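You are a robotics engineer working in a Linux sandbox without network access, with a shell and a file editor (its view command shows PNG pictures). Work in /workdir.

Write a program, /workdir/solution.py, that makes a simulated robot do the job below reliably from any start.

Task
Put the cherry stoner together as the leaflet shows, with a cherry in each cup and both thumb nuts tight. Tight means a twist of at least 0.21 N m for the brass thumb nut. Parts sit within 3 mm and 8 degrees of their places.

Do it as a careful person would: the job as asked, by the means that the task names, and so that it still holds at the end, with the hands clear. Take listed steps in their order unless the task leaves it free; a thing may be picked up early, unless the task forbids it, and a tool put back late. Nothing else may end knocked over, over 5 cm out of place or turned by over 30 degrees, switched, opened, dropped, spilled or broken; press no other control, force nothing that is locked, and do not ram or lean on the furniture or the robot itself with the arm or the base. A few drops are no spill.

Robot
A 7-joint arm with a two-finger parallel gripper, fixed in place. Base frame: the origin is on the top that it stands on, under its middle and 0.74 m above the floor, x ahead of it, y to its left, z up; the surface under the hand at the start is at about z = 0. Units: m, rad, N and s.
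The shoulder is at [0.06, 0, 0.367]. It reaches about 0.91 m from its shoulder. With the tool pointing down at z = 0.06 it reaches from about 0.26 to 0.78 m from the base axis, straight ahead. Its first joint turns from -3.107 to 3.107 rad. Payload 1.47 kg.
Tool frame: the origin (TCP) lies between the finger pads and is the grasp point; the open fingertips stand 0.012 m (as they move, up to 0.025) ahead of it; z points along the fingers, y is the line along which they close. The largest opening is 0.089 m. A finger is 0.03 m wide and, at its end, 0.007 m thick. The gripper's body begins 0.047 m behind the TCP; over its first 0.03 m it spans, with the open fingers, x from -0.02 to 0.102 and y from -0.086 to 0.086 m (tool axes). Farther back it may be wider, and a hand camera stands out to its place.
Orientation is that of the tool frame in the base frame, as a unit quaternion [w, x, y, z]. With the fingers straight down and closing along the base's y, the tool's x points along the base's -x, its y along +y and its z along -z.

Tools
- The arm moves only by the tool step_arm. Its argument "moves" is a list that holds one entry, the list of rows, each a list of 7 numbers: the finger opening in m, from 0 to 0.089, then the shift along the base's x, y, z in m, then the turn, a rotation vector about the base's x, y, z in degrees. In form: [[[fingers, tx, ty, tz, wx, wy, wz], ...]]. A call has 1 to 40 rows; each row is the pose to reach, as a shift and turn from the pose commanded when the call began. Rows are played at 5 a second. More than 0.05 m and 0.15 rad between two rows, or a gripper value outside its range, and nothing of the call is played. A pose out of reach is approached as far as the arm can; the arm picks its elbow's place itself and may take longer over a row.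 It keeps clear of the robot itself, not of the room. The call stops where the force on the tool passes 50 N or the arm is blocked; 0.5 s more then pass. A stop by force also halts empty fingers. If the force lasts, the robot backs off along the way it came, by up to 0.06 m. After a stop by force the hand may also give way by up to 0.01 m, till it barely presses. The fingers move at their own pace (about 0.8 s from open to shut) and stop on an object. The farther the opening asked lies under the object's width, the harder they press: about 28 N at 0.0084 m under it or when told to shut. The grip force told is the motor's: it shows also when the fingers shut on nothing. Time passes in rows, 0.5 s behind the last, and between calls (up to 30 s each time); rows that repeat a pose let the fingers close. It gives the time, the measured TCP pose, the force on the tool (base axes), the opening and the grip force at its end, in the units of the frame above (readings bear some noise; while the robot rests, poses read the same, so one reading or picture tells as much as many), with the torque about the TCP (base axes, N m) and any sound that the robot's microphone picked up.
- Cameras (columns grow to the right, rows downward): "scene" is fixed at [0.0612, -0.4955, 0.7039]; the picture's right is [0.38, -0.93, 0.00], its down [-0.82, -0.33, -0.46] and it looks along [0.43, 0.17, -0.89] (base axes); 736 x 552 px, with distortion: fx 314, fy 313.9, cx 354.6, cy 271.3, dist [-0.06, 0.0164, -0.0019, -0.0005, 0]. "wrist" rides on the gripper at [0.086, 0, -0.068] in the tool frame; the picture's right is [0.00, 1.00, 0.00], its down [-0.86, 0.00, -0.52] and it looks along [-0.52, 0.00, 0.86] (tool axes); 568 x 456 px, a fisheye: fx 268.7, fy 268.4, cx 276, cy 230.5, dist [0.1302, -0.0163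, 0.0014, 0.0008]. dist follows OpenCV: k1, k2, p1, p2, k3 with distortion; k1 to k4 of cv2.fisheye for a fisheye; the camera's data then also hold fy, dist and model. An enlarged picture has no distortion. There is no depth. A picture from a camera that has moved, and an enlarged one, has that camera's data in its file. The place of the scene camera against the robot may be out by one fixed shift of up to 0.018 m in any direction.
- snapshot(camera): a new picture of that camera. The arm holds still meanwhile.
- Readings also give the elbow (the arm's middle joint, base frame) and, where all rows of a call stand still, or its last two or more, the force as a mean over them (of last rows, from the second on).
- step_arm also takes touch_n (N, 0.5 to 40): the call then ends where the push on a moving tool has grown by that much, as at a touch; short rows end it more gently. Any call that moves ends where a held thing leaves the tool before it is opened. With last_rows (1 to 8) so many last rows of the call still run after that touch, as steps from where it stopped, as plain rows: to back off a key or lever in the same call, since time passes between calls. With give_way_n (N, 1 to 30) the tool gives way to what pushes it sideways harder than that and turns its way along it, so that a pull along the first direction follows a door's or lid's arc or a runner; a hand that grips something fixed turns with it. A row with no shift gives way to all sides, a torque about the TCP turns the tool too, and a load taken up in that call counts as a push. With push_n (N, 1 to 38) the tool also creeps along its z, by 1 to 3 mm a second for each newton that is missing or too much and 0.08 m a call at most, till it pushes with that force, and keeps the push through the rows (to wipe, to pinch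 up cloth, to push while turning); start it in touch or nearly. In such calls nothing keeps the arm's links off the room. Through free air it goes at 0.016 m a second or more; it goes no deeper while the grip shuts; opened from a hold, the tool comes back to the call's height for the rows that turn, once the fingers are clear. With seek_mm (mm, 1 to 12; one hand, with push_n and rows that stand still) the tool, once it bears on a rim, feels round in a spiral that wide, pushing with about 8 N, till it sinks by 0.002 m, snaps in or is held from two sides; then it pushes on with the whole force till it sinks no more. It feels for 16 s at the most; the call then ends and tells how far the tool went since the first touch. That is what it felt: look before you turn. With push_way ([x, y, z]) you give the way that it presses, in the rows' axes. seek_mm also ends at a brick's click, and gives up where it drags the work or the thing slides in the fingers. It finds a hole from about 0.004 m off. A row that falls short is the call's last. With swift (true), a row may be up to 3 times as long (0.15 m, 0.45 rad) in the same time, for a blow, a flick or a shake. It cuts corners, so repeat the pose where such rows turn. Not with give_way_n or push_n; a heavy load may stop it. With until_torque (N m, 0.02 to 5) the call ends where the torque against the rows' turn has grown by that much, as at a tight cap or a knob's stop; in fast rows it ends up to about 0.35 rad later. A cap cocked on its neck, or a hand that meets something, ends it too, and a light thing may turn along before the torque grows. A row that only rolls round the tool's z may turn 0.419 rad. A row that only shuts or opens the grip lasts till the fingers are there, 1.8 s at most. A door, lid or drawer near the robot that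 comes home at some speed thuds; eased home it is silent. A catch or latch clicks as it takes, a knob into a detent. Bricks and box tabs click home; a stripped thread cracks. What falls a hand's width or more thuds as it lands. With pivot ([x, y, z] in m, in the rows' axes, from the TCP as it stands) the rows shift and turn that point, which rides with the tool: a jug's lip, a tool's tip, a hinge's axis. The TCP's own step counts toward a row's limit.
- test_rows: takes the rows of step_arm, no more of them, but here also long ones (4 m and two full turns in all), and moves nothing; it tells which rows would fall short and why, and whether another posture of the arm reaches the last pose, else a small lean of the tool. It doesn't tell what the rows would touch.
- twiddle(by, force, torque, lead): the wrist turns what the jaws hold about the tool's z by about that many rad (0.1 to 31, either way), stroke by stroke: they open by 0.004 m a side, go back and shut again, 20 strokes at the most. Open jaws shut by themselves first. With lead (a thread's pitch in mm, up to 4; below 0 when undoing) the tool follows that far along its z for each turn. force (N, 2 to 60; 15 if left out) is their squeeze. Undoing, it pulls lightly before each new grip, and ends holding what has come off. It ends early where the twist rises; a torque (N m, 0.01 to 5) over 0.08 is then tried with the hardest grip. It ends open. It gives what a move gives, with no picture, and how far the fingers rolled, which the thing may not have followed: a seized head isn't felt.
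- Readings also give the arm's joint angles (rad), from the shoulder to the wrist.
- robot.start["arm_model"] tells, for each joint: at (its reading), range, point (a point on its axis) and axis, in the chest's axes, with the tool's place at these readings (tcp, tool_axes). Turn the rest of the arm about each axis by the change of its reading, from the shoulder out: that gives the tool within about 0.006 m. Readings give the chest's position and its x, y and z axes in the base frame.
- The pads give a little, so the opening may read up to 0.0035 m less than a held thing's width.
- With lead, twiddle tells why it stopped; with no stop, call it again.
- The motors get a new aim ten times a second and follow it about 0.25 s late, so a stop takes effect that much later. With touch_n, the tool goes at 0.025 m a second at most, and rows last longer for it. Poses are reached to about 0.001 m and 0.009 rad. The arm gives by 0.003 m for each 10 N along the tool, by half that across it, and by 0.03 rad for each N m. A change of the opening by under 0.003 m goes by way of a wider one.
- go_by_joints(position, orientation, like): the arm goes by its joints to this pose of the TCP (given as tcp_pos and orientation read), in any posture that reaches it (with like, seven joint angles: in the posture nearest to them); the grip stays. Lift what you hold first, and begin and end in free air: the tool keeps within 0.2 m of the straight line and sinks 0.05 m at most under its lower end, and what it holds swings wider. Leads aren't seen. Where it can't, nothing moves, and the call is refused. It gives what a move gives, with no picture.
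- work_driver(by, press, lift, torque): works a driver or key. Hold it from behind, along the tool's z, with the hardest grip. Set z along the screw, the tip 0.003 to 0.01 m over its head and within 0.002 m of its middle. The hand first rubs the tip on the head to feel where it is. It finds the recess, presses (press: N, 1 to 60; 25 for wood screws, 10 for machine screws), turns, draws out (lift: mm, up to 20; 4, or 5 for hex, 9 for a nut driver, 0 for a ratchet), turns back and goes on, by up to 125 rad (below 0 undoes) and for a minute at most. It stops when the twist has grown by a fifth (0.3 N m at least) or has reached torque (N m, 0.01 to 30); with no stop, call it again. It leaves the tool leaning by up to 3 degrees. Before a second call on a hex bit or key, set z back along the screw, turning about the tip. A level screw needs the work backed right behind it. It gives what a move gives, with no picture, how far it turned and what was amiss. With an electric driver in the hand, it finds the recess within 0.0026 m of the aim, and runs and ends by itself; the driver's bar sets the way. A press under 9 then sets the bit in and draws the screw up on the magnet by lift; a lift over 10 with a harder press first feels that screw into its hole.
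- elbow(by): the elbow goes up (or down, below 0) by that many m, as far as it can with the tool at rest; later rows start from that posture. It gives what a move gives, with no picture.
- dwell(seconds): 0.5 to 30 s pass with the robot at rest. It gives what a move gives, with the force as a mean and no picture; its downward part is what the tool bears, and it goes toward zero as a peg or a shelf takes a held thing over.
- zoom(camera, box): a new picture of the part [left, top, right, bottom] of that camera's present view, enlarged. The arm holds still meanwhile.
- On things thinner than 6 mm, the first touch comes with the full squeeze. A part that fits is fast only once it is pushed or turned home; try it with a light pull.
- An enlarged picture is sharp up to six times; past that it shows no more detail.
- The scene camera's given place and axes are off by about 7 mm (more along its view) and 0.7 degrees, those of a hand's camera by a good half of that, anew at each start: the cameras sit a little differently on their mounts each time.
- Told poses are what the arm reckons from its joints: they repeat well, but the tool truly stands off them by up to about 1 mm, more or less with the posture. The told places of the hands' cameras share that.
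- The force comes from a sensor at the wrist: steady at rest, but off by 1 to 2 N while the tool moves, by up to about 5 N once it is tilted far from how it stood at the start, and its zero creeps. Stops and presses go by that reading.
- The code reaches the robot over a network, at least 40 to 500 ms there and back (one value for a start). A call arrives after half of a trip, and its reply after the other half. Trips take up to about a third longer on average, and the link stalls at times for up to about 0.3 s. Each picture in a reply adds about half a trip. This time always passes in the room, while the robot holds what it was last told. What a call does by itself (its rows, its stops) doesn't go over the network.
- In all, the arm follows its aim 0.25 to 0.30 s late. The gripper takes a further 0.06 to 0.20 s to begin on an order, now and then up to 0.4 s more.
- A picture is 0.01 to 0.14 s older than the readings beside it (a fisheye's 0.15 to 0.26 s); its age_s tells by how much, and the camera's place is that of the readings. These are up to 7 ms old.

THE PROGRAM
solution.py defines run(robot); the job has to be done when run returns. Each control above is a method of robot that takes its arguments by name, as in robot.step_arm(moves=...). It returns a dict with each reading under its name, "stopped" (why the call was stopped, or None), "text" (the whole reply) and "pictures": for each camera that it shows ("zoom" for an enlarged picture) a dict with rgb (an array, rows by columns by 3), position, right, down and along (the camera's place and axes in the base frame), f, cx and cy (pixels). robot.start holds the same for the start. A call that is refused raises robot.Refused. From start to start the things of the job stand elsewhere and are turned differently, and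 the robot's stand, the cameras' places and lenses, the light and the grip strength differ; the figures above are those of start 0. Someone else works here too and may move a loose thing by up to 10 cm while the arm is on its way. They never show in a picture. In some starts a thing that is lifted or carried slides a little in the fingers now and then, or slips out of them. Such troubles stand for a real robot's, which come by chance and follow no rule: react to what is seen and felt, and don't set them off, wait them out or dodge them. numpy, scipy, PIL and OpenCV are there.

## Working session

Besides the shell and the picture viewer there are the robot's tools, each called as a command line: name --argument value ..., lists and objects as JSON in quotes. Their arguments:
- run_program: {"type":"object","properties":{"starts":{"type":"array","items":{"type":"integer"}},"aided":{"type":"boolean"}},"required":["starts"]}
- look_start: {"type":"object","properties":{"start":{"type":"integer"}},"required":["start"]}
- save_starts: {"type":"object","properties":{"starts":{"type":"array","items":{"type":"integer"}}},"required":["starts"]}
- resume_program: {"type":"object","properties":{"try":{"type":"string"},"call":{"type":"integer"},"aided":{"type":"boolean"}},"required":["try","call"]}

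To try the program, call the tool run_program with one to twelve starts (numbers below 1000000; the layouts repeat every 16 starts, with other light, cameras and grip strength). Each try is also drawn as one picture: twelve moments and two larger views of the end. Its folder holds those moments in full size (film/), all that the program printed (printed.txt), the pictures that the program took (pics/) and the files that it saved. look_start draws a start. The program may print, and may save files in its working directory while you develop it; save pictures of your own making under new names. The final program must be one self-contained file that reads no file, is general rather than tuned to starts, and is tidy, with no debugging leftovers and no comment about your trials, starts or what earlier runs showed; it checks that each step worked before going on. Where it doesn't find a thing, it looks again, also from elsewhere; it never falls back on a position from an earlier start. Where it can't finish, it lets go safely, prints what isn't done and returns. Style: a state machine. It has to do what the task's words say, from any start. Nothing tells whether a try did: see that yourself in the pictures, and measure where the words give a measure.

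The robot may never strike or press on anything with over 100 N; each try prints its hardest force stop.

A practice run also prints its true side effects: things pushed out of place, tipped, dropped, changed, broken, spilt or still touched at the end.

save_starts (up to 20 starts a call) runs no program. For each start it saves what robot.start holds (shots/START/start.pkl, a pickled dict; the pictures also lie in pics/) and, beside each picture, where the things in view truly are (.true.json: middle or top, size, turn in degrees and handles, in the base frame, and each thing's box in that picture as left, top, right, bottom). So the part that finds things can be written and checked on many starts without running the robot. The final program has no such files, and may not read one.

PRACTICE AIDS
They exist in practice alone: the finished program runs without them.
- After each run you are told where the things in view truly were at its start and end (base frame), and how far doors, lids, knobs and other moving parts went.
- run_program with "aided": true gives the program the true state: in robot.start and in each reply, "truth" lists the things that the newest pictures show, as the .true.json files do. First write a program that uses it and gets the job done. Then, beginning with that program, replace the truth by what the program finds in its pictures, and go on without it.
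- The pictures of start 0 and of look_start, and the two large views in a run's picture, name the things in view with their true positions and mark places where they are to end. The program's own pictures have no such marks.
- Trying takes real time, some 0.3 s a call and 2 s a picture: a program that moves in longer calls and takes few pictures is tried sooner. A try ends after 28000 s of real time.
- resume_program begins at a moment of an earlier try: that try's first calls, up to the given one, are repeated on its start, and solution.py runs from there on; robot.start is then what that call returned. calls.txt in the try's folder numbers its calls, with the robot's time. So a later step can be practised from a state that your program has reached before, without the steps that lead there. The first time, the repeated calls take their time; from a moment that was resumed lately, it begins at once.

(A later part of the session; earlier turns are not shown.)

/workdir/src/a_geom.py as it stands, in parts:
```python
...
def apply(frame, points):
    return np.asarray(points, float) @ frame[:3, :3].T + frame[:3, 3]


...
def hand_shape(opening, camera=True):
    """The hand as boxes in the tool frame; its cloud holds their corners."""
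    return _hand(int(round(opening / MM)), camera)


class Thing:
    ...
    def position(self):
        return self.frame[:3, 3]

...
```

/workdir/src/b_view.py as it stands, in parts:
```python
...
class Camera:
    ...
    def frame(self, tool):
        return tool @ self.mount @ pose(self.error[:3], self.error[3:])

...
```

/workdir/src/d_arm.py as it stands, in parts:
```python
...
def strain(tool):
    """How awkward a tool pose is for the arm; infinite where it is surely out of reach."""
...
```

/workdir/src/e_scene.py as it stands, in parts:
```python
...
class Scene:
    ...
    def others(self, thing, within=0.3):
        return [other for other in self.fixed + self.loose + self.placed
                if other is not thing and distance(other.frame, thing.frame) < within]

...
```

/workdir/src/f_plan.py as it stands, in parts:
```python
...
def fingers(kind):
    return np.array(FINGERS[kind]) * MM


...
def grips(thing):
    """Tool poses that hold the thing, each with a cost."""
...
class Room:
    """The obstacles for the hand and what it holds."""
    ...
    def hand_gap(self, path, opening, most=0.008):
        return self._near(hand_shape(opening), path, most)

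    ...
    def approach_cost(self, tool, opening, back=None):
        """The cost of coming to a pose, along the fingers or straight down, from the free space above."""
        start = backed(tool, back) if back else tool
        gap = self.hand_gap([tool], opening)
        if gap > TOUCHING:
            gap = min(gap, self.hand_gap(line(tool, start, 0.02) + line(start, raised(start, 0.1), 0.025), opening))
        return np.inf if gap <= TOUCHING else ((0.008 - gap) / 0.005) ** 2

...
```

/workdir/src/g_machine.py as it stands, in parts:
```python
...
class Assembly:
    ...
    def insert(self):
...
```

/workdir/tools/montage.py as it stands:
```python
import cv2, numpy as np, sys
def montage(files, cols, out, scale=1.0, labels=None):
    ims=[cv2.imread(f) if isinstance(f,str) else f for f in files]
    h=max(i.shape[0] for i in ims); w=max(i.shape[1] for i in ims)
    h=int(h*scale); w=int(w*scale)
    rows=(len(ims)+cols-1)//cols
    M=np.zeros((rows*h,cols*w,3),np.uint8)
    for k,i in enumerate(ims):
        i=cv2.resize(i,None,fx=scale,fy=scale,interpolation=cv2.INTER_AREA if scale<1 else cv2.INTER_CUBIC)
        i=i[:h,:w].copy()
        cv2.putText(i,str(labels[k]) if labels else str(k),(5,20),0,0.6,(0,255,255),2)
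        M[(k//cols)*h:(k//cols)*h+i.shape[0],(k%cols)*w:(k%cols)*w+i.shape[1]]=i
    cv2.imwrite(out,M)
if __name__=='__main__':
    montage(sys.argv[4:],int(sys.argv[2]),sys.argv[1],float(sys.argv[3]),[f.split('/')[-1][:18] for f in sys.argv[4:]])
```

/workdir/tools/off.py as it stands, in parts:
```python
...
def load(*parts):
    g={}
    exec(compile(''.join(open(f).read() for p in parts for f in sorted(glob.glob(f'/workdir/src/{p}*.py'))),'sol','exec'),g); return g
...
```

```bash
cd /workdir; cat tools/lg.sh; for s in 48 49 51 52 56 62; do echo "== $s"; grep -c . runs/021_start$s/log.txt; grep SETBACK runs/021_start$s/log.txt | cut -c1-150 | awk '{k=$4 $5 $6 $7 $8 $9 $10 $11; if(c[k]++<2)print}'; done
```

```text
#!/bin/bash
# lg.sh dir regex : compact log lines
grep -E "$2" runs/$1/log.txt | sed -E 's/([0-9]\.[0-9]{3})[0-9]+/\1/g; s/stopped in row [0-9]+: //; s/the force on the tool changed by as much.{0,6}/TOUCH/; s/the twist at the wrist rose to the torque asked for/TIGHT/; s/; the commanded.*//; s/, /,/g; s/  +/ /g' | cut -c1-${3:-170}
== 48
474
[910s v148] SETBACK plan spring there is no way to grip the spring [-0.001, -0.4288, 0.2557]
[920s v150] SETBACK plan spring there is no way to grip the spring [0.197, -0.4106, 0.2556]
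== 49
2296
[182s v33] SETBACK grasp spring the spring does not lie as it did [0.4619, 0.0194, 0.0274]
[1232s v161] SETBACK locate spring the spring is not where it was seen [0.3107, 0.1013, 0.2571]
[1398s v185] SETBACK locate spring the spring is not where it was seen [0.3111, 0.1019, 0.2565]
[1427s v191] SETBACK plan spring there is no way to grip the spring [0.1743, 0.2423, 0.2581]
[1580s v211] SETBACK plan spring there is no way to grip the spring [0.3116, 0.1015, 0.2564]
[2718s v365] SETBACK put_down spring a move was stopped: stopped in row 1: the held thing left the tool; the commanded pose is now the measured one [0
== 51
640
[210s v40] SETBACK locate tub the tub is not where it was seen [0.5996, -0.2744, 0.2589]
[230s v46] SETBACK locate tub the tub is not where it was seen [0.6592, -0.084, 0.2586]
[922s v145] SETBACK carry spring a move was stopped: stopped in row 15: the held thing left the tool; the commanded pose is now the measured one [0.25
[1010s v157] SETBACK check spring the spring does not sit right [0.4417, -0.2931, 0.3084]
[1038s v161] SETBACK grasp spring the fingers did not close on the spring alone [0.5321, -0.2258, 0.1068]
[1072s v165] SETBACK grasp spring the fingers did not close on the spring alone [0.5327, -0.2255, 0.106]
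[1243s v189] SETBACK reach spring the spring does not lie as it did [0.5309, -0.2145, 0.1038]
[1270s v193] SETBACK reach spring the spring does not lie as it did [0.5322, -0.2231, 0.1059]
[1582s v235] SETBACK plan spring there is no way to grip the spring [0.5303, -0.1141, 0.2918]
[1590s v237] SETBACK plan spring there is no way to grip the spring [0.4456, -0.295, 0.2726]
== 52
539
[990s v132] SETBACK locate nut the nut is not where it was seen [-0.2187, -0.0793, 0.2563]
[1012s v138] SETBACK plan nut there is no way to grip the nut [-0.0047, -0.3651, 0.2559]
[1021s v140] SETBACK plan nut there is no way to grip the nut [-0.1829, -0.2809, 0.2566]
[1050s v148] SETBACK locate nut the nut is not where it was seen [-0.1832, -0.2802, 0.2557]
== 56
439
[215s v39] SETBACK carry plate a move was stopped: stopped in row 9: the held thing left the tool; the commanded pose is now the measured one [0.5221,
== 62
441
```

```bash
cd /workdir && tools/lg.sh 021_start48 'found|cand spring' 130 | head -40; tools/lg.sh 021_start48 '.' 130 | awk '/\[(89|9[0-3])[0-9]s/' | head -30
```

```text
[94s v26] found dish [0.174,-0.222,-0.0] 
[94s v26] found board [0.082,-0.388,-0.0] 
[94s v26] found plate [0.584,-0.380,0.0] ERR[0.3,-0.2,0.0] lean 0.0/0 yaw -0.1
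[94s v26] found head [0.316,-0.387,-0.0] ERR[0.1,-0.3,-0.5] lean 0.0/0 yaw -0.3
[94s v26] found guard [0.772,-0.411,0.0] ERR[0.5,-0.2,0.0] lean 0.0/0 yaw -0.3
[94s v26] found cherry [0.144,-0.269,0.014] ERR[-0.8,0.5,-0.0] lean 0.0/8
[94s v26] found cherry [0.204,-0.170,0.014] ERR[-1.3,0.4,0.0] lean 0.0/8
[94s v26] found cherry [0.158,-0.197,0.014] ERR[-1.3,-0.6,-0.0] lean 0.0/8
[94s v26] found cherry [0.114,-0.223,0.014] ERR[-0.9,1.5,0.0] lean 0.0/8
[94s v26] found cherry [0.186,-0.245,0.014] ERR[-0.7,-1.0,-0.0] lean 0.0/8
[94s v26] found cherry [0.228,-0.216,0.014] ERR[-1.1,0.3,-0.0] lean 0.0/8
[94s v26] found nut [0.480,-0.222,0.017] ERR[-0.4,-0.2,-0.5] lean 0.0/0
[94s v26] found nut [0.129,-0.161,0.007] ERR[-0.2,-0.0,-0.5] lean 0.0/0
[94s v26] cand spring 0.939 0.801 [0.150,-0.490,0.024] 0.0 True
[94s v26] cand spring 0.714 0.487 [0.669,-0.386,0.030] 0.0 False
[94s v26] cand spring 0.706 0.490 [0.494,-0.374,0.030] 0.0 False
[94s v26] cand spring 0.682 0.616 [0.103,-0.467,0.007] 1.570 True
[94s v26] cand spring 0.656 0.460 [0.499,-0.365,0.042] 0.206 False
[94s v26] cand spring 0.597 0.380 [0.664,-0.375,0.030] 0.0 False
[94s v26] found spring [0.150,-0.490,0.024] ERR[-0.4,0.3,-0.1] lean 0.0/0
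[94s v26] found spring [0.103,-0.467,0.007] ERR[0.4,0.6,0.5] lean 90.0/90
[209s v54] found tub [0.625,-0.074,0.0] ERR[0.1,-0.3,0.0] lean 0.0/0 yaw -0.2
[891s v144] seek [0.794,1.145,-1.800] it sank and bears again,or is held from two sides
[891s v144] lowered [0.794,1.145,-1.800] [-0.5,-0.3,1.3] [-0.04,0.03,0.01] it sank and bears again,or is held from t 14.8
[891s v144] > release spring True call 652
[894s v144] > check spring True call 654
[902s v146] sits spring True seated 0.921 free 0.957 [-0.155,0.856,-0.066] 0.145 ERR[-0.2,-0.2,-0.1] lean 0.0/0
[902s v146] > choose spring True call 661
[904s v146] > locate spring True call 662
[910s v148] fit spring [0.744] [0.103,-0.467,0.007] ERR[0.3,0.9,0.5] lean 90.0/90
[910s v148] > plan spring True call 668
[910s v148] SETBACK plan spring there is no way to grip the spring [-0.001,-0.428,0.255]
[910s v148] > recover spring True call 668
[912s v148] > choose spring True call 669
[914s v148] > locate spring True call 670
[920s v150] fit spring [0.707] [0.102,-0.460,0.007] ERR[-0.6,7.5,0.5] lean 90.0/90
[920s v150] > plan spring True call 676
[920s v150] SETBACK plan spring there is no way to grip the spring [0.197,-0.410,0.255]
[920s v150] > recover spring True call 676
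[922s v150] > choose spring True call 677
[922s v150] > locate spring True call 677
[929s v152] fit spring [0.834] [0.102,-0.460,0.007] ERR[-0.5,7.6,0.5] lean 90.0/90
[929s v152] > plan spring True call 683
[929s v152] SETBACK plan spring there is no way to grip the spring [-0.002,-0.421,0.256]
[929s v152] > recover spring True call 683
[931s v152] > choose spring True call 684
[931s v152] > locate spring True call 684
[936s v154] fit spring [0.750] [0.102,-0.460,0.007] ERR[-0.5,7.5,0.5] lean 90.0/90
[936s v154] > plan spring True call 690
[936s v154] SETBACK plan spring there is no way to grip the spring [0.197,-0.403,0.255]
[936s v154] > recover spring True call 690
[938s v154] > choose spring True call 691
```

View /workdir/runs/021_start48/film.png

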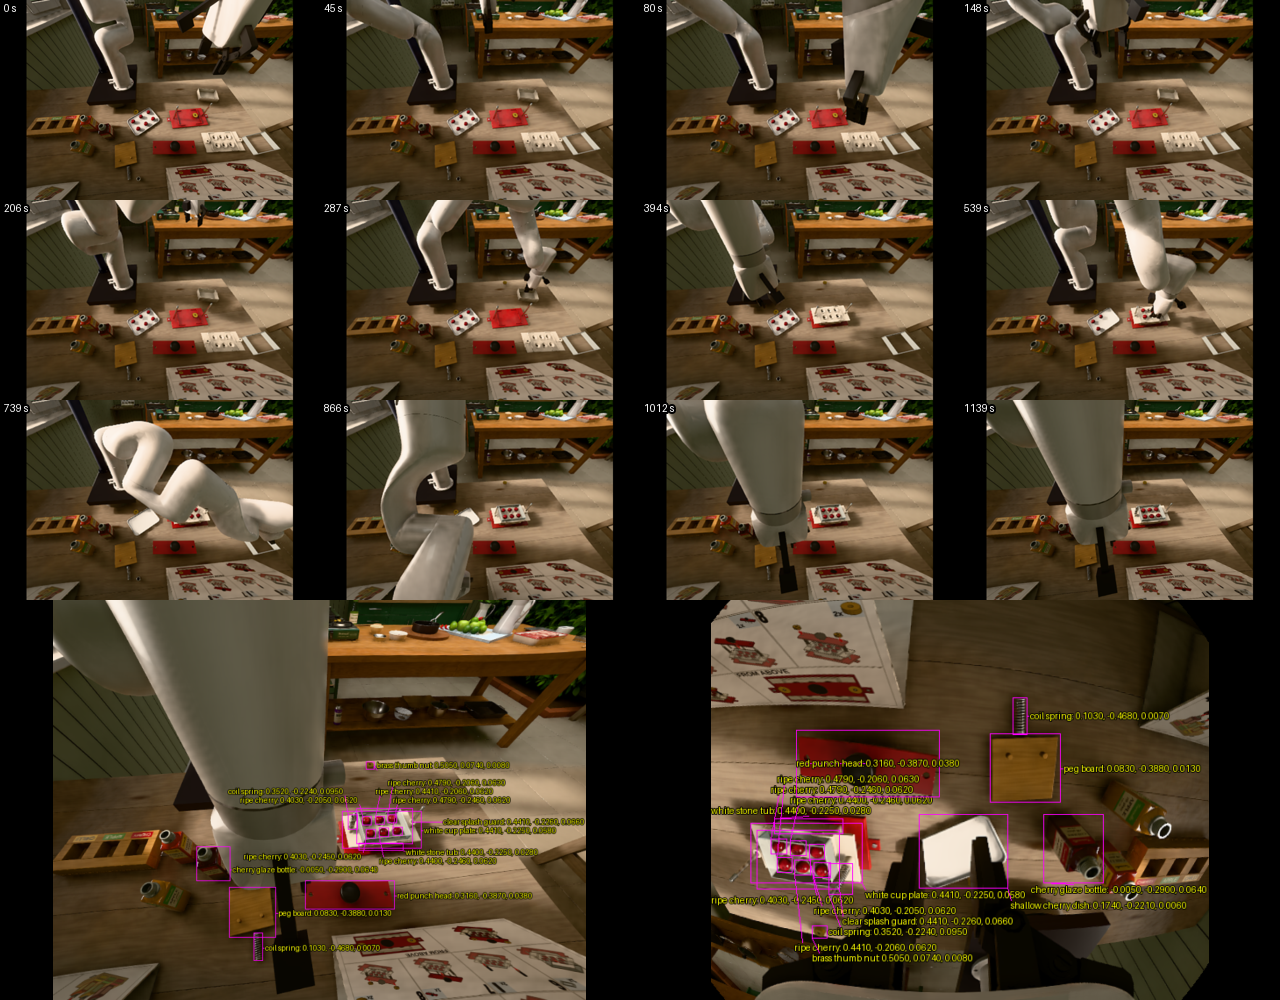

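```bash
cd /workdir && cat tools/off.py; cat tools/bench.py; cat > tools/st.py <<'EOF'
"""state(G,dir,call): loads a saved state offline"""
import sys,glob,pickle; sys.path.insert(0,'/workdir/tools')
from bench import *
def state(G,d,call):
    fs=sorted(glob.glob(f'/workdir/runs/{d}/states/*.pkl')); f=[x for x in fs if int(x.split('/')[-1][:4])<=call][-1]
    u=pickle.Unpickler(open(f,'rb')); u.persistent_load=lambda k: None if k=='robot' else G['SHAPES'][k[6:]] if k.startswith('shape ') else G[k]
    job,name,n=u.load(); print(f.split('/')[-1]); return job
def everything():
    G=load('a','b','c','d','e','f','g','y'); G['DEBUG'].log=lambda *a: print(*[np.round(x,3).tolist() if isinstance(x,(float,np.ndarray)) else x for x in a]); return G
EOF
cat > /tmp/a.py <<'EOF'
import sys; sys.path.insert(0,'/workdir/tools')
from st import *
G=everything(); globals().update({k:v for k,v in G.items() if not k.startswith('__')})
for d,c in (('021_start48',668),('021_start49',1e9),('021_start51',1e9),('021_start52',1e9)):
    J=state(G,d,c); t=J.thing; S=J.scene; R=Room(S,without=[t]); print(t.kind,t.frame.round(4), [(o.kind,o.position.round(3).tolist()) for o in S.others(t,.15)])
    V=[(c+strain(x),R.hand_gap([x],fingers(t.kind)[1]),R.hand_gap([x],fingers(t.kind)[0]),R.approach_cost(x,fingers(t.kind)[0],.06),apply(x,hand_shape(fingers(t.kind)[1]).cloud)[:,2].min()) for x,c in grips(t)]
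    print(' '.join(f'{a:.1f}/{b*1e3:.1f}/{b2*1e3:.1f}/{c:.1f}/{z*1e3:.1f}' for a,b,b2,c,z in V[::1+len(V)//30]))
EOF
python /tmp/a.py
```

```text
import sys,glob,json,pickle,cv2,numpy as np
sys.path.insert(0,'/workdir/tools')
from montage import montage
def load(*parts):
    g={}
    exec(compile(''.join(open(f).read() for p in parts for f in sorted(glob.glob(f'/workdir/src/{p}*.py'))),'sol','exec'),g); return g
def pic(f):
    j=json.load(open(f.replace('.png','.json'))); j['rgb']=cv2.imread(f)[...,::-1].copy(); return j
SURV=sorted(glob.glob('/workdir/runs/00[78]_start*'))
def truth(d):
    T=pickle.load(open(d+'/truth.pkl','rb')); return T
def start_of(n): return pickle.load(open(f'/workdir/shots/{n%16}/start.pkl','rb'))
def overlay(view,things,others=(),sc=1):
    im=cv2.resize(view.rgb[...,::-1],None,fx=sc,fy=sc,interpolation=cv2.INTER_CUBIC).copy()
    for t in things:
        p,n=view.outline(t,others)
        for u in view.project(p@t.frame[:3,:3].T+t.frame[:3,3]): cv2.circle(im,tuple(np.round(((u+0.5)*sc-0.5)*4).astype(int)),4,(0,255,0),-1,shift=2)
    return im
def old_views(g,d,cam,opening=0.089):
    """Views of a run that logged no TCP: the shift is taken from the start picture."""
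    w=json.load(open(d+'/pics/000_wrist.json')); ax=g['picture_axes']
    n=int(d.split('start')[-1]); s=start_of(n); R=lambda p: ax(p)@cam.mount[:3,:3].T
    shift=np.array(s['pictures']['wrist']['position'])-s['tcp_pos']-R(s['pictures']['wrist'])@cam.PLACE if n<16 else 0
    P=[pic(f) for f in sorted(glob.glob(d+'/pics/*zoom.png'))]
    return [g['View'](p,cam,np.array(p['position'])-shift-R(p)@cam.PLACE,opening) for p in P]
NAMES={'white stone tub':'tub','white cup plate':'plate','ripe cherry':'cherry','clear splash guard':'guard','red punch head':'head','coil spring':'spring','brass thumb nut':'nut','shallow cherry dish':'dish','peg board':'board','stoner leaflet':'leaflet'}
def survey(G,d):
    cam=G['Camera'](start_of(int(d[-2:]))); V=old_views(G,d,cam)
    cam.table_colour=np.median(np.concatenate([v.image[::4,::4].reshape(-1,3) for v in V]),0)
    ch=G['Chart'](V,(0.4,0),0.75); b=G['Thing']('base',G['candidates'](ch,'base')[0][1])
    G['search_edges'](b,V,[.004,.004,0,0,0,.04]); s=G['fit_edges'](b,V,[.01,.01,.0005,0,0,.05],reaches=(8,6,4,3,2,2,1.5),calibrate=True)
    return cam,V,b,s,ch
import os
def new_views(G,d,which=None,cam=None):
    cam=cam or G['Camera'](pickle.load(open(d+'/start.pkl','rb')) if os.path.exists(d+'/start.pkl') else start_of(int(d.split('start')[-1])))
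    F=sorted(glob.glob(d+'/pics/*zoom.png'),key=lambda f:int(f.split('/')[-1].split('_')[0])); M=sorted(glob.glob(d+'/views/*.pkl')); F=F[len(F)-len(M):] if len(F)>len(M) else F
    V=[];T={}
    for i in (range(len(M)) if which is None else which):
        m=pickle.load(open(M[i],'rb')); p=pic(F[i]); assert abs(p['f']-m['p']['f'])<.2 and abs(p['cx']-m['p']['cx'])<.2
        if which is not None: cam.error,cam.table_colour=m['error'],m['colour']
        v=G['View'](p,cam,m['tcp'],m['gap']); v.n=i; v.meta=m; V.append(v)
        for t in m['truth'] or []: T[t['name'],tuple(t['centre'])]=t
    return cam,V,list(T.values())
def survey2(G,d):
    cam,V,T=new_views(G,d)
    cam.table_colour=np.median(np.concatenate([v.image[::4,::4].reshape(-1,3) for v in V]),0)
    ch=G['Chart'](V,(0.4,0),0.75); b=G['Thing']('base',G['candidates'](ch,'base')[0][1])
    G['search_edges'](b,V,[.004,.004,0,0,0,.04]); s=G['fit_edges'](b,V,[.01,.01,.0005,0,0,.05],reaches=(8,6,4,3,2,2,1.5),calibrate=True)
    return cam,V,T,b,s,ch
"""helpers: true frames for logged views"""
import sys,re; sys.path.insert(0,'/workdir/tools')
from off import *
from scipy.spatial.transform import Rotation
np.set_printoptions(precision=2,suppress=True,linewidth=170)
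BASES={}
def metas(d): return [pickle.load(open(f,'rb')) for f in sorted(glob.glob(d+'/views/*.pkl'))]
def true_frame(G,t):
    k=NAMES[t['name']]; c=np.array(t['centre']); h={'tub':.018,'guard':.014,'plate':.012,'head':.0375,'dish':.006,'board':.013}.get(k,0)
    return G['flat'](*(c-(0,0,h)),np.radians(t['yaw']))
def events(d,pat):
    for l in open(d+'/log.txt'):
        m=re.match(r'\[(\d+)s v(-?\d+)\]\s+(.*)',l)
        if m and re.search(pat,m.group(3)): yield int(m.group(2)),m.group(3)
def nearest(T,kind,p):
    T=[t for t in T if NAMES.get(t['name'])==kind]
    return min(T,key=lambda t:np.linalg.norm(np.array(t['centre'])-p)) if T else None
def vec(s): return np.array(eval(re.search(r'\[[-\d., e]+\]',s).group(0)))
0668_recover.pkl
spring [[ 0.   -0.99 -0.14  0.1 ]
 [-0.   -0.14  0.99 -0.47]
 [-1.    0.   -0.    0.01]
 [ 0.    0.    0.    1.  ]] [('board', [0.083, -0.389, -0.0])]
inf/-4.7/-11.1/inf/2.0 inf/-5.5/-11.1/inf/2.0 inf/-13.6/-10.9/inf/2.0 inf/-5.2/-11.1/inf/2.0 inf/-29.5/-29.5/inf/2.0 inf/-13.6/-12.2/inf/2.0 inf/-6.2/-12.2/inf/2.0 inf/-13.6/-12.2/inf/2.0 inf/-5.7/-12.2/inf/2.0 inf/-18.8/-18.8/inf/2.0 inf/-13.6/-14.4/inf/2.0 inf/-13.6/-13.9/inf/2.0 inf/-8.9/-14.4/inf/2.0 inf/-7.9/-9.4/inf/2.0 inf/-8.2/-9.0/inf/2.0
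4154_give_up.pkl
spring [[-0.02 -0.71  0.7   0.28]
 [ 0.03  0.7   0.71  0.2 ]
 [-1.    0.04  0.01  0.  ]
 [ 0.    0.    0.    1.  ]] []
0.0/-5.0/-4.7/inf/-4.5 0.7/-5.0/-4.7/inf/-4.5 0.7/-5.0/-4.7/inf/-4.5 1.6/-5.0/-4.7/inf/-4.5 1.9/-14.6/-14.6/inf/-4.5 0.3/-5.0/-4.7/inf/-4.5 1.0/-5.0/-4.7/inf/-4.5 1.0/-5.0/-4.7/inf/-4.5 1.9/-5.0/-4.7/inf/-4.5 2.2/-15.5/-15.5/inf/-4.5 0.0/-5.0/-4.7/inf/-4.5 0.7/-5.0/-4.7/inf/-4.5 0.7/-5.0/-4.7/inf/-4.5 1.6/-5.0/-4.7/inf/-4.5 1.9/-12.3/-12.3/inf/-4.5
1286_give_up.pkl
spring [[-0.87 -0.49 -0.    0.53]
 [ 0.49 -0.87 -0.   -0.23]
 [-0.   -0.    1.    0.03]
 [ 0.    0.    0.    1.  ]] [('base', [0.44, -0.225, -0.0]), ('tub', [0.439, -0.226, 0.01]), ('plate', [0.439, -0.225, 0.046]), ('cherry', [0.402, -0.244, 0.062]), ('cherry', [0.401, -0.205, 0.062]), ('cherry', [0.439, -0.244, 0.062]), ('cherry', [0.439, -0.206, 0.062]), ('cherry', [0.478, -0.244, 0.062]), ('cherry', [0.477, -0.205, 0.064]), ('guard', [0.44, -0.225, 0.052])]
0.0/-20.2/-20.2/inf/38.9 0.2/-20.2/-20.2/inf/38.9 inf/-20.2/-20.2/inf/38.9 0.2/-20.2/-20.2/inf/38.9 0.5/-16.9/-16.9/inf/38.9 0.7/-15.1/-15.1/inf/38.9 inf/-9.7/-9.7/inf/38.9 0.7/-11.8/-11.8/inf/38.9 0.5/-9.7/-9.7/inf/38.9 0.7/-11.8/-11.8/inf/38.9 inf/-16.9/-16.9/inf/38.9 0.7/-15.1/-15.1/inf/38.9 0.9/-7.6/-7.6/inf/38.9 1.0/-6.6/-5.8/inf/38.9 inf/-3.0/-2.8/inf/38.9 1.0/-6.1/-3.2/inf/38.9 0.9/-3.0/-2.8/inf/38.9 1.0/-6.1/-3.2/inf/38.9 inf/-7.6/-7.6/inf/38.9 1.0/-6.6/-5.8/inf/38.9 1.2/-5.2/-4.8/inf/38.9 1.4/-7.0/-5.5/inf/38.9 inf/-3.0/-2.8/inf/38.9 1.4/-6.1/-3.2/inf/38.9 1.5/-3.0/-2.8/inf/38.9 1.4/-6.1/-3.2/inf/38.9 inf/-6.8/-6.8/inf/38.9 1.4/-7.0/-5.5/inf/38.9
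0991_give_up.pkl
nut [[ 1.    0.   -0.   -0.11]
 [-0.    1.   -0.   -0.36]
 [ 0.    0.    1.    0.01]
 [ 0.    0.    0.    1.  ]] []
0.0/-29.2/-29.2/inf/2.5 inf/-29.2/-29.2/inf/2.5 0.5/-26.8/-26.8/inf/5.5 inf/-26.8/-26.8/inf/5.5 0.5/-29.3/-29.3/inf/2.5 inf/-27.6/-27.6/inf/2.5 1.0/-27.7/-27.7/inf/5.5 inf/-27.4/-27.4/inf/5.5 0.5/-27.6/-27.6/inf/2.5 inf/-29.3/-29.3/inf/2.5 1.0/-27.4/-27.4/inf/5.5 inf/-27.7/-27.7/inf/5.5 0.9/-28.2/-28.2/inf/2.5 inf/-24.5/-24.5/inf/2.5 1.3/-29.2/-29.2/inf/5.5 inf/-24.3/-24.3/inf/5.5 0.9/-24.5/-24.5/inf/2.5 inf/-28.2/-28.2/inf/2.5 1.3/-24.3/-24.3/inf/5.5 inf/-29.2/-29.2/inf/5.5 1.2/-23.7/-23.7/inf/2.5 inf/-12.4/-13.8/inf/2.5 1.7/-25.5/-25.5/inf/5.5 inf/-15.0/-15.0/inf/5.5 1.2/-13.3/-13.8/inf/2.5 inf/-23.7/-23.7/inf/2.5 1.7/-15.0/-15.0/inf/5.5 inf/-25.5/-25.5/inf/5.5
```

```bash
cd /workdir && tools/lg.sh 021_start49 'spring' 150 | grep -v '> \(plan\|grasp\|lift\|reach\|release\|choose\)' | head -60
```

```text
[118s v28] cand spring 0.971 0.820 [0.464,-0.177,0.024] 0.0 True
[118s v28] cand spring 0.640 0.549 [0.694,0.127,0.019] 0.148 False
[118s v28] cand spring 0.530 0.440 [0.693,0.128,0.030] 0.0 False
[118s v28] cand spring 0.518 0.468 [0.511,-0.026,0.024] 0.0 True
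[118s v28] cand spring 0.485 0.529 [0.675,-0.028,0.046] 0.050 False
[118s v28] cand spring 0.455 0.834 [0.466,0.008,0.007] 1.570 True
[118s v28] found spring [0.464,-0.177,0.024] ERR[0.2,-0.3,-0.1] lean 0.0/0
[118s v28] found spring [0.466,0.008,0.007] ERR[-2.2,-3.1,0.5] lean 90.0/90
[149s v28] > locate spring False call 88
[158s v30] fit spring [0.600] [0.468,0.011,0.007] ERR[-0.3,-0.4,0.5] lean 90.0/90
[182s v33] SETBACK grasp spring the spring does not lie as it did [0.461,0.019,0.027]
[182s v33] > recover spring False call 112
[188s v33] > locate spring False call 114
[196s v35] fit spring [0.597] [0.469,0.011,0.007] ERR[0.1,0.1,0.5] lean 90.0/90
[224s v38] > carry spring False call 139
[233s v39] > carry spring False call 145
[237s v40] > put_down spring False call 149
[854s v114] > locate spring True call 553
[862s v116] fit spring [0.653] [0.463,-0.177,0.024] ERR[-0.1,-0.3,-0.1] lean 0.0/0
[890s v119] > carry spring True call 577
[899s v120] > insert spring True call 583
[915s v120] > check spring True call 590
[925s v122] sits spring True seated 0.885 free 0.939 [0.775,-0.894,-0.161] 0.809 ERR[0.2,0.8,-0.1] lean 0.0/0
[927s v122] > locate spring True call 598
[935s v124] fit spring [0.664] [0.279,0.207,0.007] ERR[0.9,-0.6,0.5] lean 90.0/90
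[958s v127] > carry spring False call 620
[961s v128] > put_down spring False call 624
[973s v128] > locate spring True call 630
[980s v130] fit spring [0.560] [0.281,0.211,0.007] ERR[3.1,3.6,0.5] lean 90.0/90
[1008s v133] > carry spring False call 657
[1012s v134] > put_down spring False call 661
[1023s v134] > locate spring True call 668
[1030s v136] fit spring [0.467] [0.279,0.209,0.007] ERR[6.5,5.9,0.5] lean 90.0/90
[1052s v139] > carry spring False call 689
[1056s v140] > carry spring False call 693
[1059s v141] > put_down spring False call 697
[1071s v141] > locate spring True call 704
[1079s v143] fit spring [0.524] [0.276,0.207,0.007] ERR[3.8,3.1,0.5] lean 90.0/90
[1106s v146] > carry spring False call 729
[1109s v147] > put_down spring False call 733
[1121s v147] > locate spring True call 740
[1128s v149] fit spring [0.503] [0.279,0.209,0.007] ERR[6.3,6.8,0.5] lean 90.0/90
[1157s v152] > carry spring False call 767
[1160s v153] > put_down spring False call 771
[1171s v153] > locate spring True call 778
[1179s v155] fit spring [0.405] [0.282,0.206,0.007] ERR[12.6,6.6,0.5] lean 90.0/90
[1208s v158] > carry spring False call 805
[1211s v159] > put_down spring False call 809
[1225s v159] > locate spring True call 817
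[1232s v161] fit spring [0.363] [0.277,0.207,0.007] ERR[10.1,10.1,0.5] lean 90.0/90
[1232s v161] SETBACK locate spring the spring is not where it was seen [0.310,0.101,0.257]
[1232s v161] > recover spring True call 823
[1249s v165] cand spring 0.978 0.650 [0.269,0.193,0.007] 1.570 True
[1249s v165] found spring [0.269,0.193,0.007] ERR[2.5,-3.1,0.5] lean 90.0/90
[1249s v165] > locate spring True call 836
[1257s v167] fit spring [0.599] [0.270,0.200,0.007] ERR[3.5,3.9,0.5] lean 90.0/90
[1283s v170] > carry spring False call 859
[1286s v171] > put_down spring False call 863
[1295s v171] > locate spring True call 868
[1302s v173] fit spring [0.470] [0.278,0.209,0.007] ERR[6.9,7.0,0.5] lean 90.0/90
```

```bash
cd /workdir && tools/lg.sh 021_start49 'shut|confirm' 130 | sed -n 1,48p; grep -n "crack\|crunch\|squelch\|sound\|thud" runs/021_start49/trace.txt | head; cat runs/021_start49/printed.txt | head
```

```text
[163s v31] confirm 0.778 [1.260,-0.410,-0.0] ERR[1.0,-0.8,0.5] lean 90.0/90
[173s v32] confirm 1.0 [0.276,-0.528,-0.0] ERR[1.3,-1.4,0.5] lean 90.0/90
[181s v32] shut 14.4 27.7
[182s v33] confirm 0.0 [0.0,0.0,0.0] ERR[1.3,-1.4,0.5] lean 90.0/90
[202s v36] confirm 0.835 [1.123,-0.116,-0.0] ERR[1.2,0.0,0.5] lean 90.0/90
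[212s v37] confirm 0.842 [-0.567,0.539,0.0] ERR[0.6,0.6,0.5] lean 90.0/90
[220s v37] shut 14.9 28.0
[221s v38] confirm 0.75 [0.475,0.223,-0.0] ERR[0.1,-0.2,0.5] lean 90.0/90
[261s v43] confirm 0.838 [-0.664,0.113,0.0] ERR[-0.3,-0.1,0.0] lean 0.0/0 yaw 0.2
[272s v44] confirm 0.819 [0.074,-0.013,0.0] ERR[-0.3,-0.2,0.0] lean 0.0/0 yaw 0.1
[278s v44] shut 2.7 25.0
[280s v45] confirm 0.732 [-0.066,-0.217,-0.0] ERR[0.7,-0.4,0.0] lean 0.0/0 yaw 0.3
[336s v51] confirm 0.727 [0.179,0.951,-0.0] ERR[0.6,0.8,0.0] lean 0.0/0 yaw -0.5
[345s v52] confirm 0.532 [-0.700,0.018,0.0] ERR[-0.1,0.8,0.0] lean 0.0/0 yaw -1.5
[352s v52] shut 22.8 27.9
[353s v53] confirm 0.818 [-0.651,-0.599,0.0] ERR[-0.8,-0.8,0.0] lean 0.0/0 yaw -0.3
[413s v59] confirm 0.812 [-1.204,-0.339,0.0] ERR[-1.0,-0.2,0.0] lean 0.0/8
[423s v60] confirm 0.794 [-0.211,0.527,-0.0] ERR[-1.2,0.4,0.0] lean 0.0/8
[435s v60] shut 17.6 0.7
[436s v61] confirm 0.562 [-0.061,-0.062,-0.0] ERR[-0.3,0.3,0.0] lean 0.0/8
[486s v68] confirm 0.875 [-0.593,0.363,0.0] ERR[0.5,0.5,0.0] lean 0.0/8
[496s v69] confirm 0.835 [-0.918,-0.229,0.0] ERR[-0.4,0.3,0.0] lean 0.0/8
[500s v69] shut 22.4 7.3
[501s v70] confirm 0.863 [-0.042,0.221,0.0] ERR[-0.5,0.5,0.0] lean 0.0/7
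[542s v76] confirm 0.875 [-0.172,0.6,-0.0] ERR[-0.6,0.3,0.0] lean 0.0/8
[550s v77] confirm 0.778 [0.161,0.011,0.0] ERR[-0.4,0.3,0.0] lean 0.0/8
[558s v77] shut 18.0 4.0
[559s v78] confirm 0.687 [-0.005,0.719,-0.0] ERR[-0.4,1.0,0.0] lean 0.0/8
[604s v85] confirm 0.843 [-0.380,0.673,0.0] ERR[0.2,0.8,0.0] lean 0.0/8
[615s v86] confirm 0.869 [0.275,-0.642,0.0] ERR[0.5,0.1,0.0] lean 0.0/8
[619s v86] shut 22.0 2.8
[620s v87] confirm 0.801 [-0.011,0.348,-0.0] ERR[-0.5,0.5,0.0] lean 0.0/9
[667s v93] confirm 0.687 [0.099,1.588,0.0] ERR[0.2,1.2,0.0] lean 0.0/8
[674s v94] confirm 0.824 [0.332,-0.372,0.0] ERR[0.6,0.8,0.0] lean 0.0/8
[681s v94] shut 22.0 5.1
[682s v95] confirm 0.933 [0.380,0.423,0.0] ERR[-0.0,1.2,0.0] lean 0.0/8
[728s v101] confirm 0.843 [-0.795,0.608,-0.0] ERR[-1.2,-0.2,0.0] lean 0.0/8
[738s v102] confirm 0.700 [0.193,-0.103,0.0] ERR[-1.0,-0.3,0.0] lean 0.0/8
[740s v102] shut 21.6 3.3
[741s v103] confirm 0.727 [-0.200,-0.047,0.0] ERR[-1.2,-0.4,0.0] lean 0.0/8
[791s v109] confirm 0.866 [-0.379,-0.065,0.0] ERR[-0.5,-0.5,0.0] lean 0.0/0 yaw 0.3
[802s v110] confirm 0.846 [0.289,-0.418,0.0] ERR[-0.2,-1.0,0.0] lean 0.0/0 yaw 0.3
[809s v110] shut 2.7 25.0
[810s v111] confirm 0.801 [0.394,0.051,0.0] ERR[0.2,0.1,0.0] lean 0.0/0 yaw 0.4
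[868s v117] confirm 0.873 [-0.147,0.392,0.0] ERR[-0.2,0.1,-0.1] lean 0.0/0
[878s v118] confirm 0.802 [-0.431,-0.008,-0.0] ERR[-0.7,0.1,-0.1] lean 0.0/0
[885s v118] shut 14.9 27.8
[886s v119] confirm 0.758 [0.565,0.339,-0.0] ERR[-0.1,0.4,-0.1] lean 0.0/0
Stopped, since there is no way to grip the spring. Not done: spring, head, nut, nut
```

```bash
cd /workdir && awk '{t=$0; sub(/.*-> /,"",t); s=t+0; if((s>=423&&s<=440)||(s>=496&&s<=530)||(s>=550&&s<=560)||(s>=615&&s<=620)||(s>=674&&s<=700)) print}' runs/021_start49/trace.txt | grep step_arm | cut -c1-200; for s in 48 51 52 56 62; do grep -h -A0 'shut' runs/021_start$s/log.txt | awk '$4>16 && $4<25 && $5<20 {printf "%.1f/%.1f ",$4,$5}'; echo; done
```

```text
269 step_arm 1 [31.0,0.5,1.1,0.2,0.2,0.2,-0.1]  -> 425s [301.1,-28.9,31.7] F[0.5,-0.3,-0.1] T[0.05,0.09,0.01] gap 30.4 0.0N  
270 step_arm 1 [31.0,-0.3,0.3,0.2,0.2,0.2,0.0]  -> 426s [300.5,-28.4,31.6] F[0.8,-0.7,-0.5] T[0.11,0.14,0.01] gap 30.4 0.1N  
271 step_arm 1 [31.0,0.3,-0.2,0.3,-0.2,-0.2,-0.1]  -> 427s [300.5,-28.4,31.6] F[0.7,-0.5,-0.2] T[0.08,0.12,0.01] gap 30.4 0.1N  
272 step_arm 1 [31.0,0.3,-0.2,0.3,-0.2,-0.2,-0.1]  -> 428s [301.9,-28.5,32.6] F[0.5,-0.3,-0.4] T[0.06,0.1,0.01] gap 30.4 0.1N  
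273 step_arm 3 [20.3,0.0,0.0,0.0,0.0,0.0,0.0]  -> 431s [301.9,-28.4,32.4] F[0.6,-0.4,-0.5] T[0.07,0.1,0.01] gap 20.0 0.5N stopped in row 3: the held thing left the tool; the commanded pose is now the 
274 step_arm 3 [18.3,0.0,0.0,0.0,0.0,0.0,0.0]  -> 433s [301.8,-28.4,32.4] F[0.4,-0.4,-0.3] T[0.07,0.08,0.02] gap 18.4 0.0N stopped in row 3: the held thing left the tool; the commanded pose is now the
275 step_arm 3 [16.8,0.0,0.0,0.0,0.0,0.0,0.0]  -> 435s [301.8,-28.4,32.3] F[0.6,-0.4,-0.5] T[0.07,0.11,0.01] gap 17.6 0.7N stopped in row 3: the held thing left the tool; the commanded pose is now the
278 step_arm 11 [16.8,0.0,0.0,50.0,0.0,0.0,0.0] {'touch_n': 14} -> 440s [301.6,-28.6,81.6] F[0.8,-0.5,-0.2] T[0.08,0.14,0.01] gap 17.6 1.3N  
319 step_arm 1 [31.0,-1.5,-0.3,-0.2,-0.1,0.1,0.0]  -> 498s [335.5,-67.5,31.9] F[0.3,-0.2,0.0] T[0.05,0.05,0.02] gap 30.4 0.0N  
320 step_arm 3 [20.3,0.0,0.0,0.0,0.0,0.0,0.0]  -> 500s [335.6,-67.6,31.9] F[0.2,-0.2,-0.3] T[0.04,0.05,0.01] gap 22.4 7.3N  
323 step_arm 10 [20.3,0.0,0.0,50.0,0.0,0.0,0.0] {'touch_n': 14} -> 504s [334.7,-68.1,82.0] F[0.6,-0.5,-0.5] T[0.09,0.11,0.01] gap 22.4 7.3N  
325 step_arm 5 [20.3,0.0,0.0,105.0,0.0,0.0,0.0]  -> 507s [334.8,-67.6,187.5] F[0.7,-0.4,-0.7] T[0.07,0.11,0.02] gap 22.4 7.5N  
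326 step_arm 10 [20.3,59.1,171.7,-0.5,0.2,0.1,73.6]  -> 510s [393.9,105.0,186.4] F[0.4,-0.8,-0.1] T[0.14,0.07,0.01] gap 22.4 7.3N  
327 step_arm 4 [20.3,-0.0,-0.9,-77.7,-0.0,0.1,-0.1]  -> 511s [394.7,103.2,109.0] F[0.6,-0.5,-0.5] T[0.08,0.09,0.02] gap 22.4 7.1N  
330 step_arm 1 [20.3,-0.4,1.0,-0.2,-0.1,-0.1,0.1]  -> 515s [393.7,103.8,108.7] F[0.5,-0.5,-0.8] T[0.08,0.09,0.02] gap 22.4 7.8N  
331 step_arm 8 [20.3,0.0,0.0,-23.0,0.0,0.0,0.0] {'touch_n': 4} -> 517s [394.3,104.2,85.7] F[1.0,-0.2,-0.5] T[0.04,0.17,0.01] gap 22.4 7.1N  
332 step_arm 3 [30.0,0.0,0.0,0.0,0.0,0.0,0.0]  -> 519s [394.3,104.2,85.8] F[1.1,-0.4,-0.4] T[0.07,0.19,0.01] gap 29.6 0.0N  
333 step_arm 4 [30.0,0.0,0.0,30.0,0.0,0.0,0.0]  -> 520s [393.3,104.8,115.1] F[0.5,-0.1,-0.8] T[0.04,0.09,0.01] gap 29.6 0.0N  
334 step_arm 6 [30.0,-75.2,80.4,174.0,2.3,-5.9,-12.5]  -> 523s [318.2,184.1,289.3] F[0.2,-0.4,-0.7] T[0.06,0.04,0.02] gap 29.6 0.1N  
337 step_arm 6 [30.0,59.0,-189.8,-0.3,0.1,0.0,-0.2]  -> 527s [377.4,-5.6,289.0] F[0.7,-0.2,-0.8] T[0.04,0.11,0.03] gap 29.6 0.1N  
355 step_arm 1 [31.0,-0.1,0.1,0.5,-0.1,0.0,0.0]  -> 552s [263.7,-64.5,32.2] F[0.9,-0.3,-0.5] T[0.05,0.15,0.02] gap 30.4 0.1N  
356 step_arm 3 [20.3,0.0,0.0,0.0,0.0,0.0,0.0]  -> 554s [263.8,-64.6,32.0] F[0.7,-0.3,-0.7] T[0.05,0.12,0.01] gap 20.8 0.0N stopped in row 3: the held thing left the tool; the commanded pose is now the
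357 step_arm 3 [18.3,0.0,0.0,0.0,0.0,0.0,0.0]  -> 556s [263.9,-64.4,31.9] F[0.6,-0.1,-0.8] T[0.02,0.1,0.01] gap 19.6 0.0N  
358 step_arm 3 [16.8,0.0,0.0,0.0,0.0,0.0,0.0]  -> 558s [263.9,-64.4,31.9] F[0.6,-0.3,-0.8] T[0.05,0.11,0.01] gap 18.0 4.0N  
399 step_arm 1 [31.0,-0.3,-0.6,0.1,-0.2,-0.4,0.1]  -> 617s [301.3,-104.9,31.8] F[0.4,-0.3,-0.7] T[0.06,0.07,0.01] gap 30.0 0.1N  
400 step_arm 3 [20.3,0.0,0.0,0.0,0.0,0.0,0.0]  -> 619s [301.6,-104.9,31.9] F[0.4,-0.2,-0.9] T[0.03,0.06,0.01] gap 22.0 2.8N  
437 step_arm 1 [31.0,1.2,0.3,0.4,0.2,-0.2,0.0]  -> 676s [265.9,-139.2,31.4] F[-0.1,-0.8,-0.4] T[0.12,0.03,0.01] gap 30.4 0.0N  
438 step_arm 1 [31.0,0.7,0.0,0.5,-0.1,0.0,0.0]  -> 677s [267.4,-139.0,32.9] F[0.2,-0.5,-0.9] T[0.09,0.07,0.0] gap 30.4 0.0N  
439 step_arm 1 [31.0,-0.8,-0.2,-1.0,-0.2,0.2,0.0]  -> 678s [267.6,-138.9,31.7] F[0.7,-0.2,-0.8] T[0.04,0.11,0.01] gap 30.0 0.0N  
440 step_arm 1 [31.0,-1.0,-0.3,0.2,0.2,-0.2,0.0]  -> 679s [265.7,-139.1,31.7] F[0.6,-0.4,-0.7] T[0.07,0.09,0.01] gap 30.4 0.1N  
441 step_arm 3 [20.3,0.0,0.0,0.0,0.0,0.0,0.0]  -> 681s [265.8,-139.1,31.6] F[0.6,-0.4,-0.7] T[0.07,0.09,0.01] gap 22.0 5.1N  
444 step_arm 10 [20.3,0.0,0.0,50.0,0.0,-0.0,-0.0] {'touch_n': 14} -> 686s [265.6,-139.6,81.3] F[0.5,-0.8,-0.7] T[0.12,0.09,0.01] gap 22.0 5.3N  
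446 step_arm 2 [20.3,0.0,0.0,30.0,0.0,0.0,0.0]  -> 688s [265.6,-139.5,111.5] F[0.7,0.0,-0.8] T[0.02,0.12,0.0] gap 22.0 5.4N  
447 step_arm 18 [20.3,209.9,268.5,-0.2,0.1,-0.2,94.1]  -> 692s [475.2,129.3,111.6] F[0.6,-0.5,-0.6] T[0.07,0.11,0.01] gap 22.0 5.3N  
448 step_arm 1 [20.3,0.3,-0.3,-3.2,-0.1,-0.1,-0.1]  -> 694s [476.1,128.9,108.2] F[0.6,-0.5,-1.0] T[0.08,0.09,0.01] gap 22.0 5.4N  
451 step_arm 1 [20.3,-0.4,0.1,0.3,-0.1,-0.0,-0.1]  -> 697s [475.8,128.9,108.8] F[1.0,-0.4,-0.7] T[0.06,0.16,0.01] gap 22.0 5.4N  
452 step_arm 1 [20.3,-0.3,0.1,-0.4,0.3,0.2,0.4]  -> 698s [475.8,129.0,107.9] F[0.5,0.0,-0.4] T[0.0,0.08,0.01] gap 22.0 5.0N  
453 step_arm 1 [20.3,-0.3,0.0,0.5,-0.1,-0.0,-0.1]  -> 699s [475.6,129.1,108.7] F[0.3,0.0,-0.6] T[0.0,0.06,0.01] gap 22.0 5.5N  
22.1/3.1 22.4/3.6 21.6/2.5 21.6/3.2 20.0/3.9 21.3/5.4 
19.6/4.1 22.9/5.8 21.2/3.5 21.6/3.5 21.6/2.8 22.0/2.7 
22.8/3.8 22.0/2.8 22.0/1.9 20.7/4.4 22.0/2.6 22.0/2.0 
21.9/2.1 22.8/4.3 21.6/2.3 21.9/2.7 21.9/2.8 21.6/2.2 
21.9/3.5 23.1/4.2 21.6/2.0 21.6/2.5 21.6/2.1 21.9/2.6 
```

```bash
cd /workdir && cat tools/vv.py; python tools/vv.py 021_start49 3 0.75 60 61 62 77 78 79; grep -h "left the tool" runs/021_start*/trace.txt | cut -c1-150 | head -20
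```

```text
"""vv.py dir cols scale n n n : montage of views"""
import sys; sys.path.insert(0,'/workdir/tools')
from off import *
d='runs/'+sys.argv[1]; F=sorted(glob.glob(d+'/pics/*zoom.png'),key=lambda f:int(f.split('/')[-1].split('_')[0])); M=len(glob.glob(d+'/views/*.pkl')); F=F[len(F)-M:] if len(F)>M else F
N=list(map(int,sys.argv[4:])); I=[cv2.imread(F[n]) for n in N]; I=[np.uint8(np.clip(i*(105/np.mean(i)),0,255)) for i in I]
montage(I,int(sys.argv[2]),'viz/a.png',float(sys.argv[3]),N)
398 step_arm 3 [20.3,0.0,0.0,0.0,0.0,0.0,0.0]  -> 526s [187.3,-244.4,31.7] F[0.4,0.1,0.6] T[-0.01,0.06,0.01] gap 21.6 2.5N stopped in row 3: the held 
479 step_arm 3 [20.3,0.0,0.0,0.0,0.0,0.0,0.0]  -> 635s [145.2,-268.5,32.3] F[0.0,0.2,0.4] T[0.0,-0.02,0.02] gap 20.3 1.4N stopped in row 3: the held t
273 step_arm 3 [20.3,0.0,0.0,0.0,0.0,0.0,0.0]  -> 431s [301.9,-28.4,32.4] F[0.6,-0.4,-0.5] T[0.07,0.1,0.01] gap 20.0 0.5N stopped in row 3: the held t
274 step_arm 3 [18.3,0.0,0.0,0.0,0.0,0.0,0.0]  -> 433s [301.8,-28.4,32.4] F[0.4,-0.4,-0.3] T[0.07,0.08,0.02] gap 18.4 0.0N stopped in row 3: the held 
275 step_arm 3 [16.8,0.0,0.0,0.0,0.0,0.0,0.0]  -> 435s [301.8,-28.4,32.3] F[0.6,-0.4,-0.5] T[0.07,0.11,0.01] gap 17.6 0.7N stopped in row 3: the held 
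356 step_arm 3 [20.3,0.0,0.0,0.0,0.0,0.0,0.0]  -> 554s [263.8,-64.6,32.0] F[0.7,-0.3,-0.7] T[0.05,0.12,0.01] gap 20.8 0.0N stopped in row 3: the held 
1917 step_arm 1 [9.0,0.5,-0.6,0.2,-0.2,-0.1,-0.2]  -> 2718s [286.6,216.2,52.6] F[-0.2,0.3,0.1] T[-0.05,0.01,0.04] gap 8.8 0.0N stopped in row 1: the h
319 step_arm 3 [20.3,0.0,0.0,0.0,0.0,0.0,0.0]  -> 408s [210.2,-191.5,32.6] F[0.3,0.2,-0.4] T[-0.06,0.05,0.01] gap 20.3 0.4N stopped in row 3: the held
726 step_arm 28 [9.0,524.5,145.3,-0.5,0.3,-0.0,45.3]  -> 922s [259.4,-395.9,208.8] F[3.6,1.7,-0.4] T[-0.21,0.42,0.02] gap 8.8 0.1N stopped in row 15: 
156 step_arm 9 [0.0,-139.6,160.5,-0.4,0.0,-0.1,-6.8]  -> 215s [522.1,-255.0,186.6] F[0.0,0.0,0.1] T[0.01,0.0,0.0] gap 0.0 18.8N stopped in row 9: the 
```

View /workdir/viz/a.png

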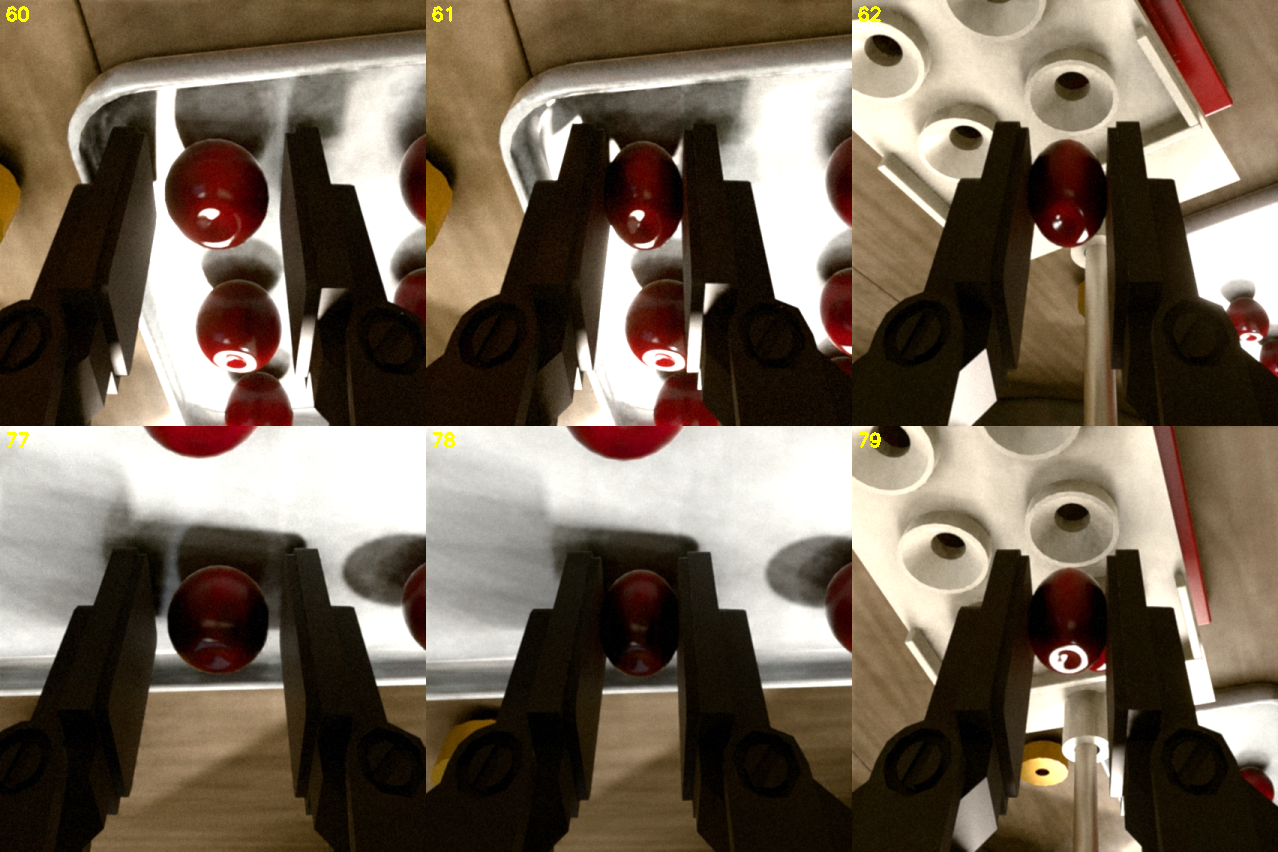

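```bash
cd /workdir; python tools/vv.py 021_start49 4 0.55 29 30 31 32 33 40 123 124 125 126 154 155
```

```text
(no output)
```

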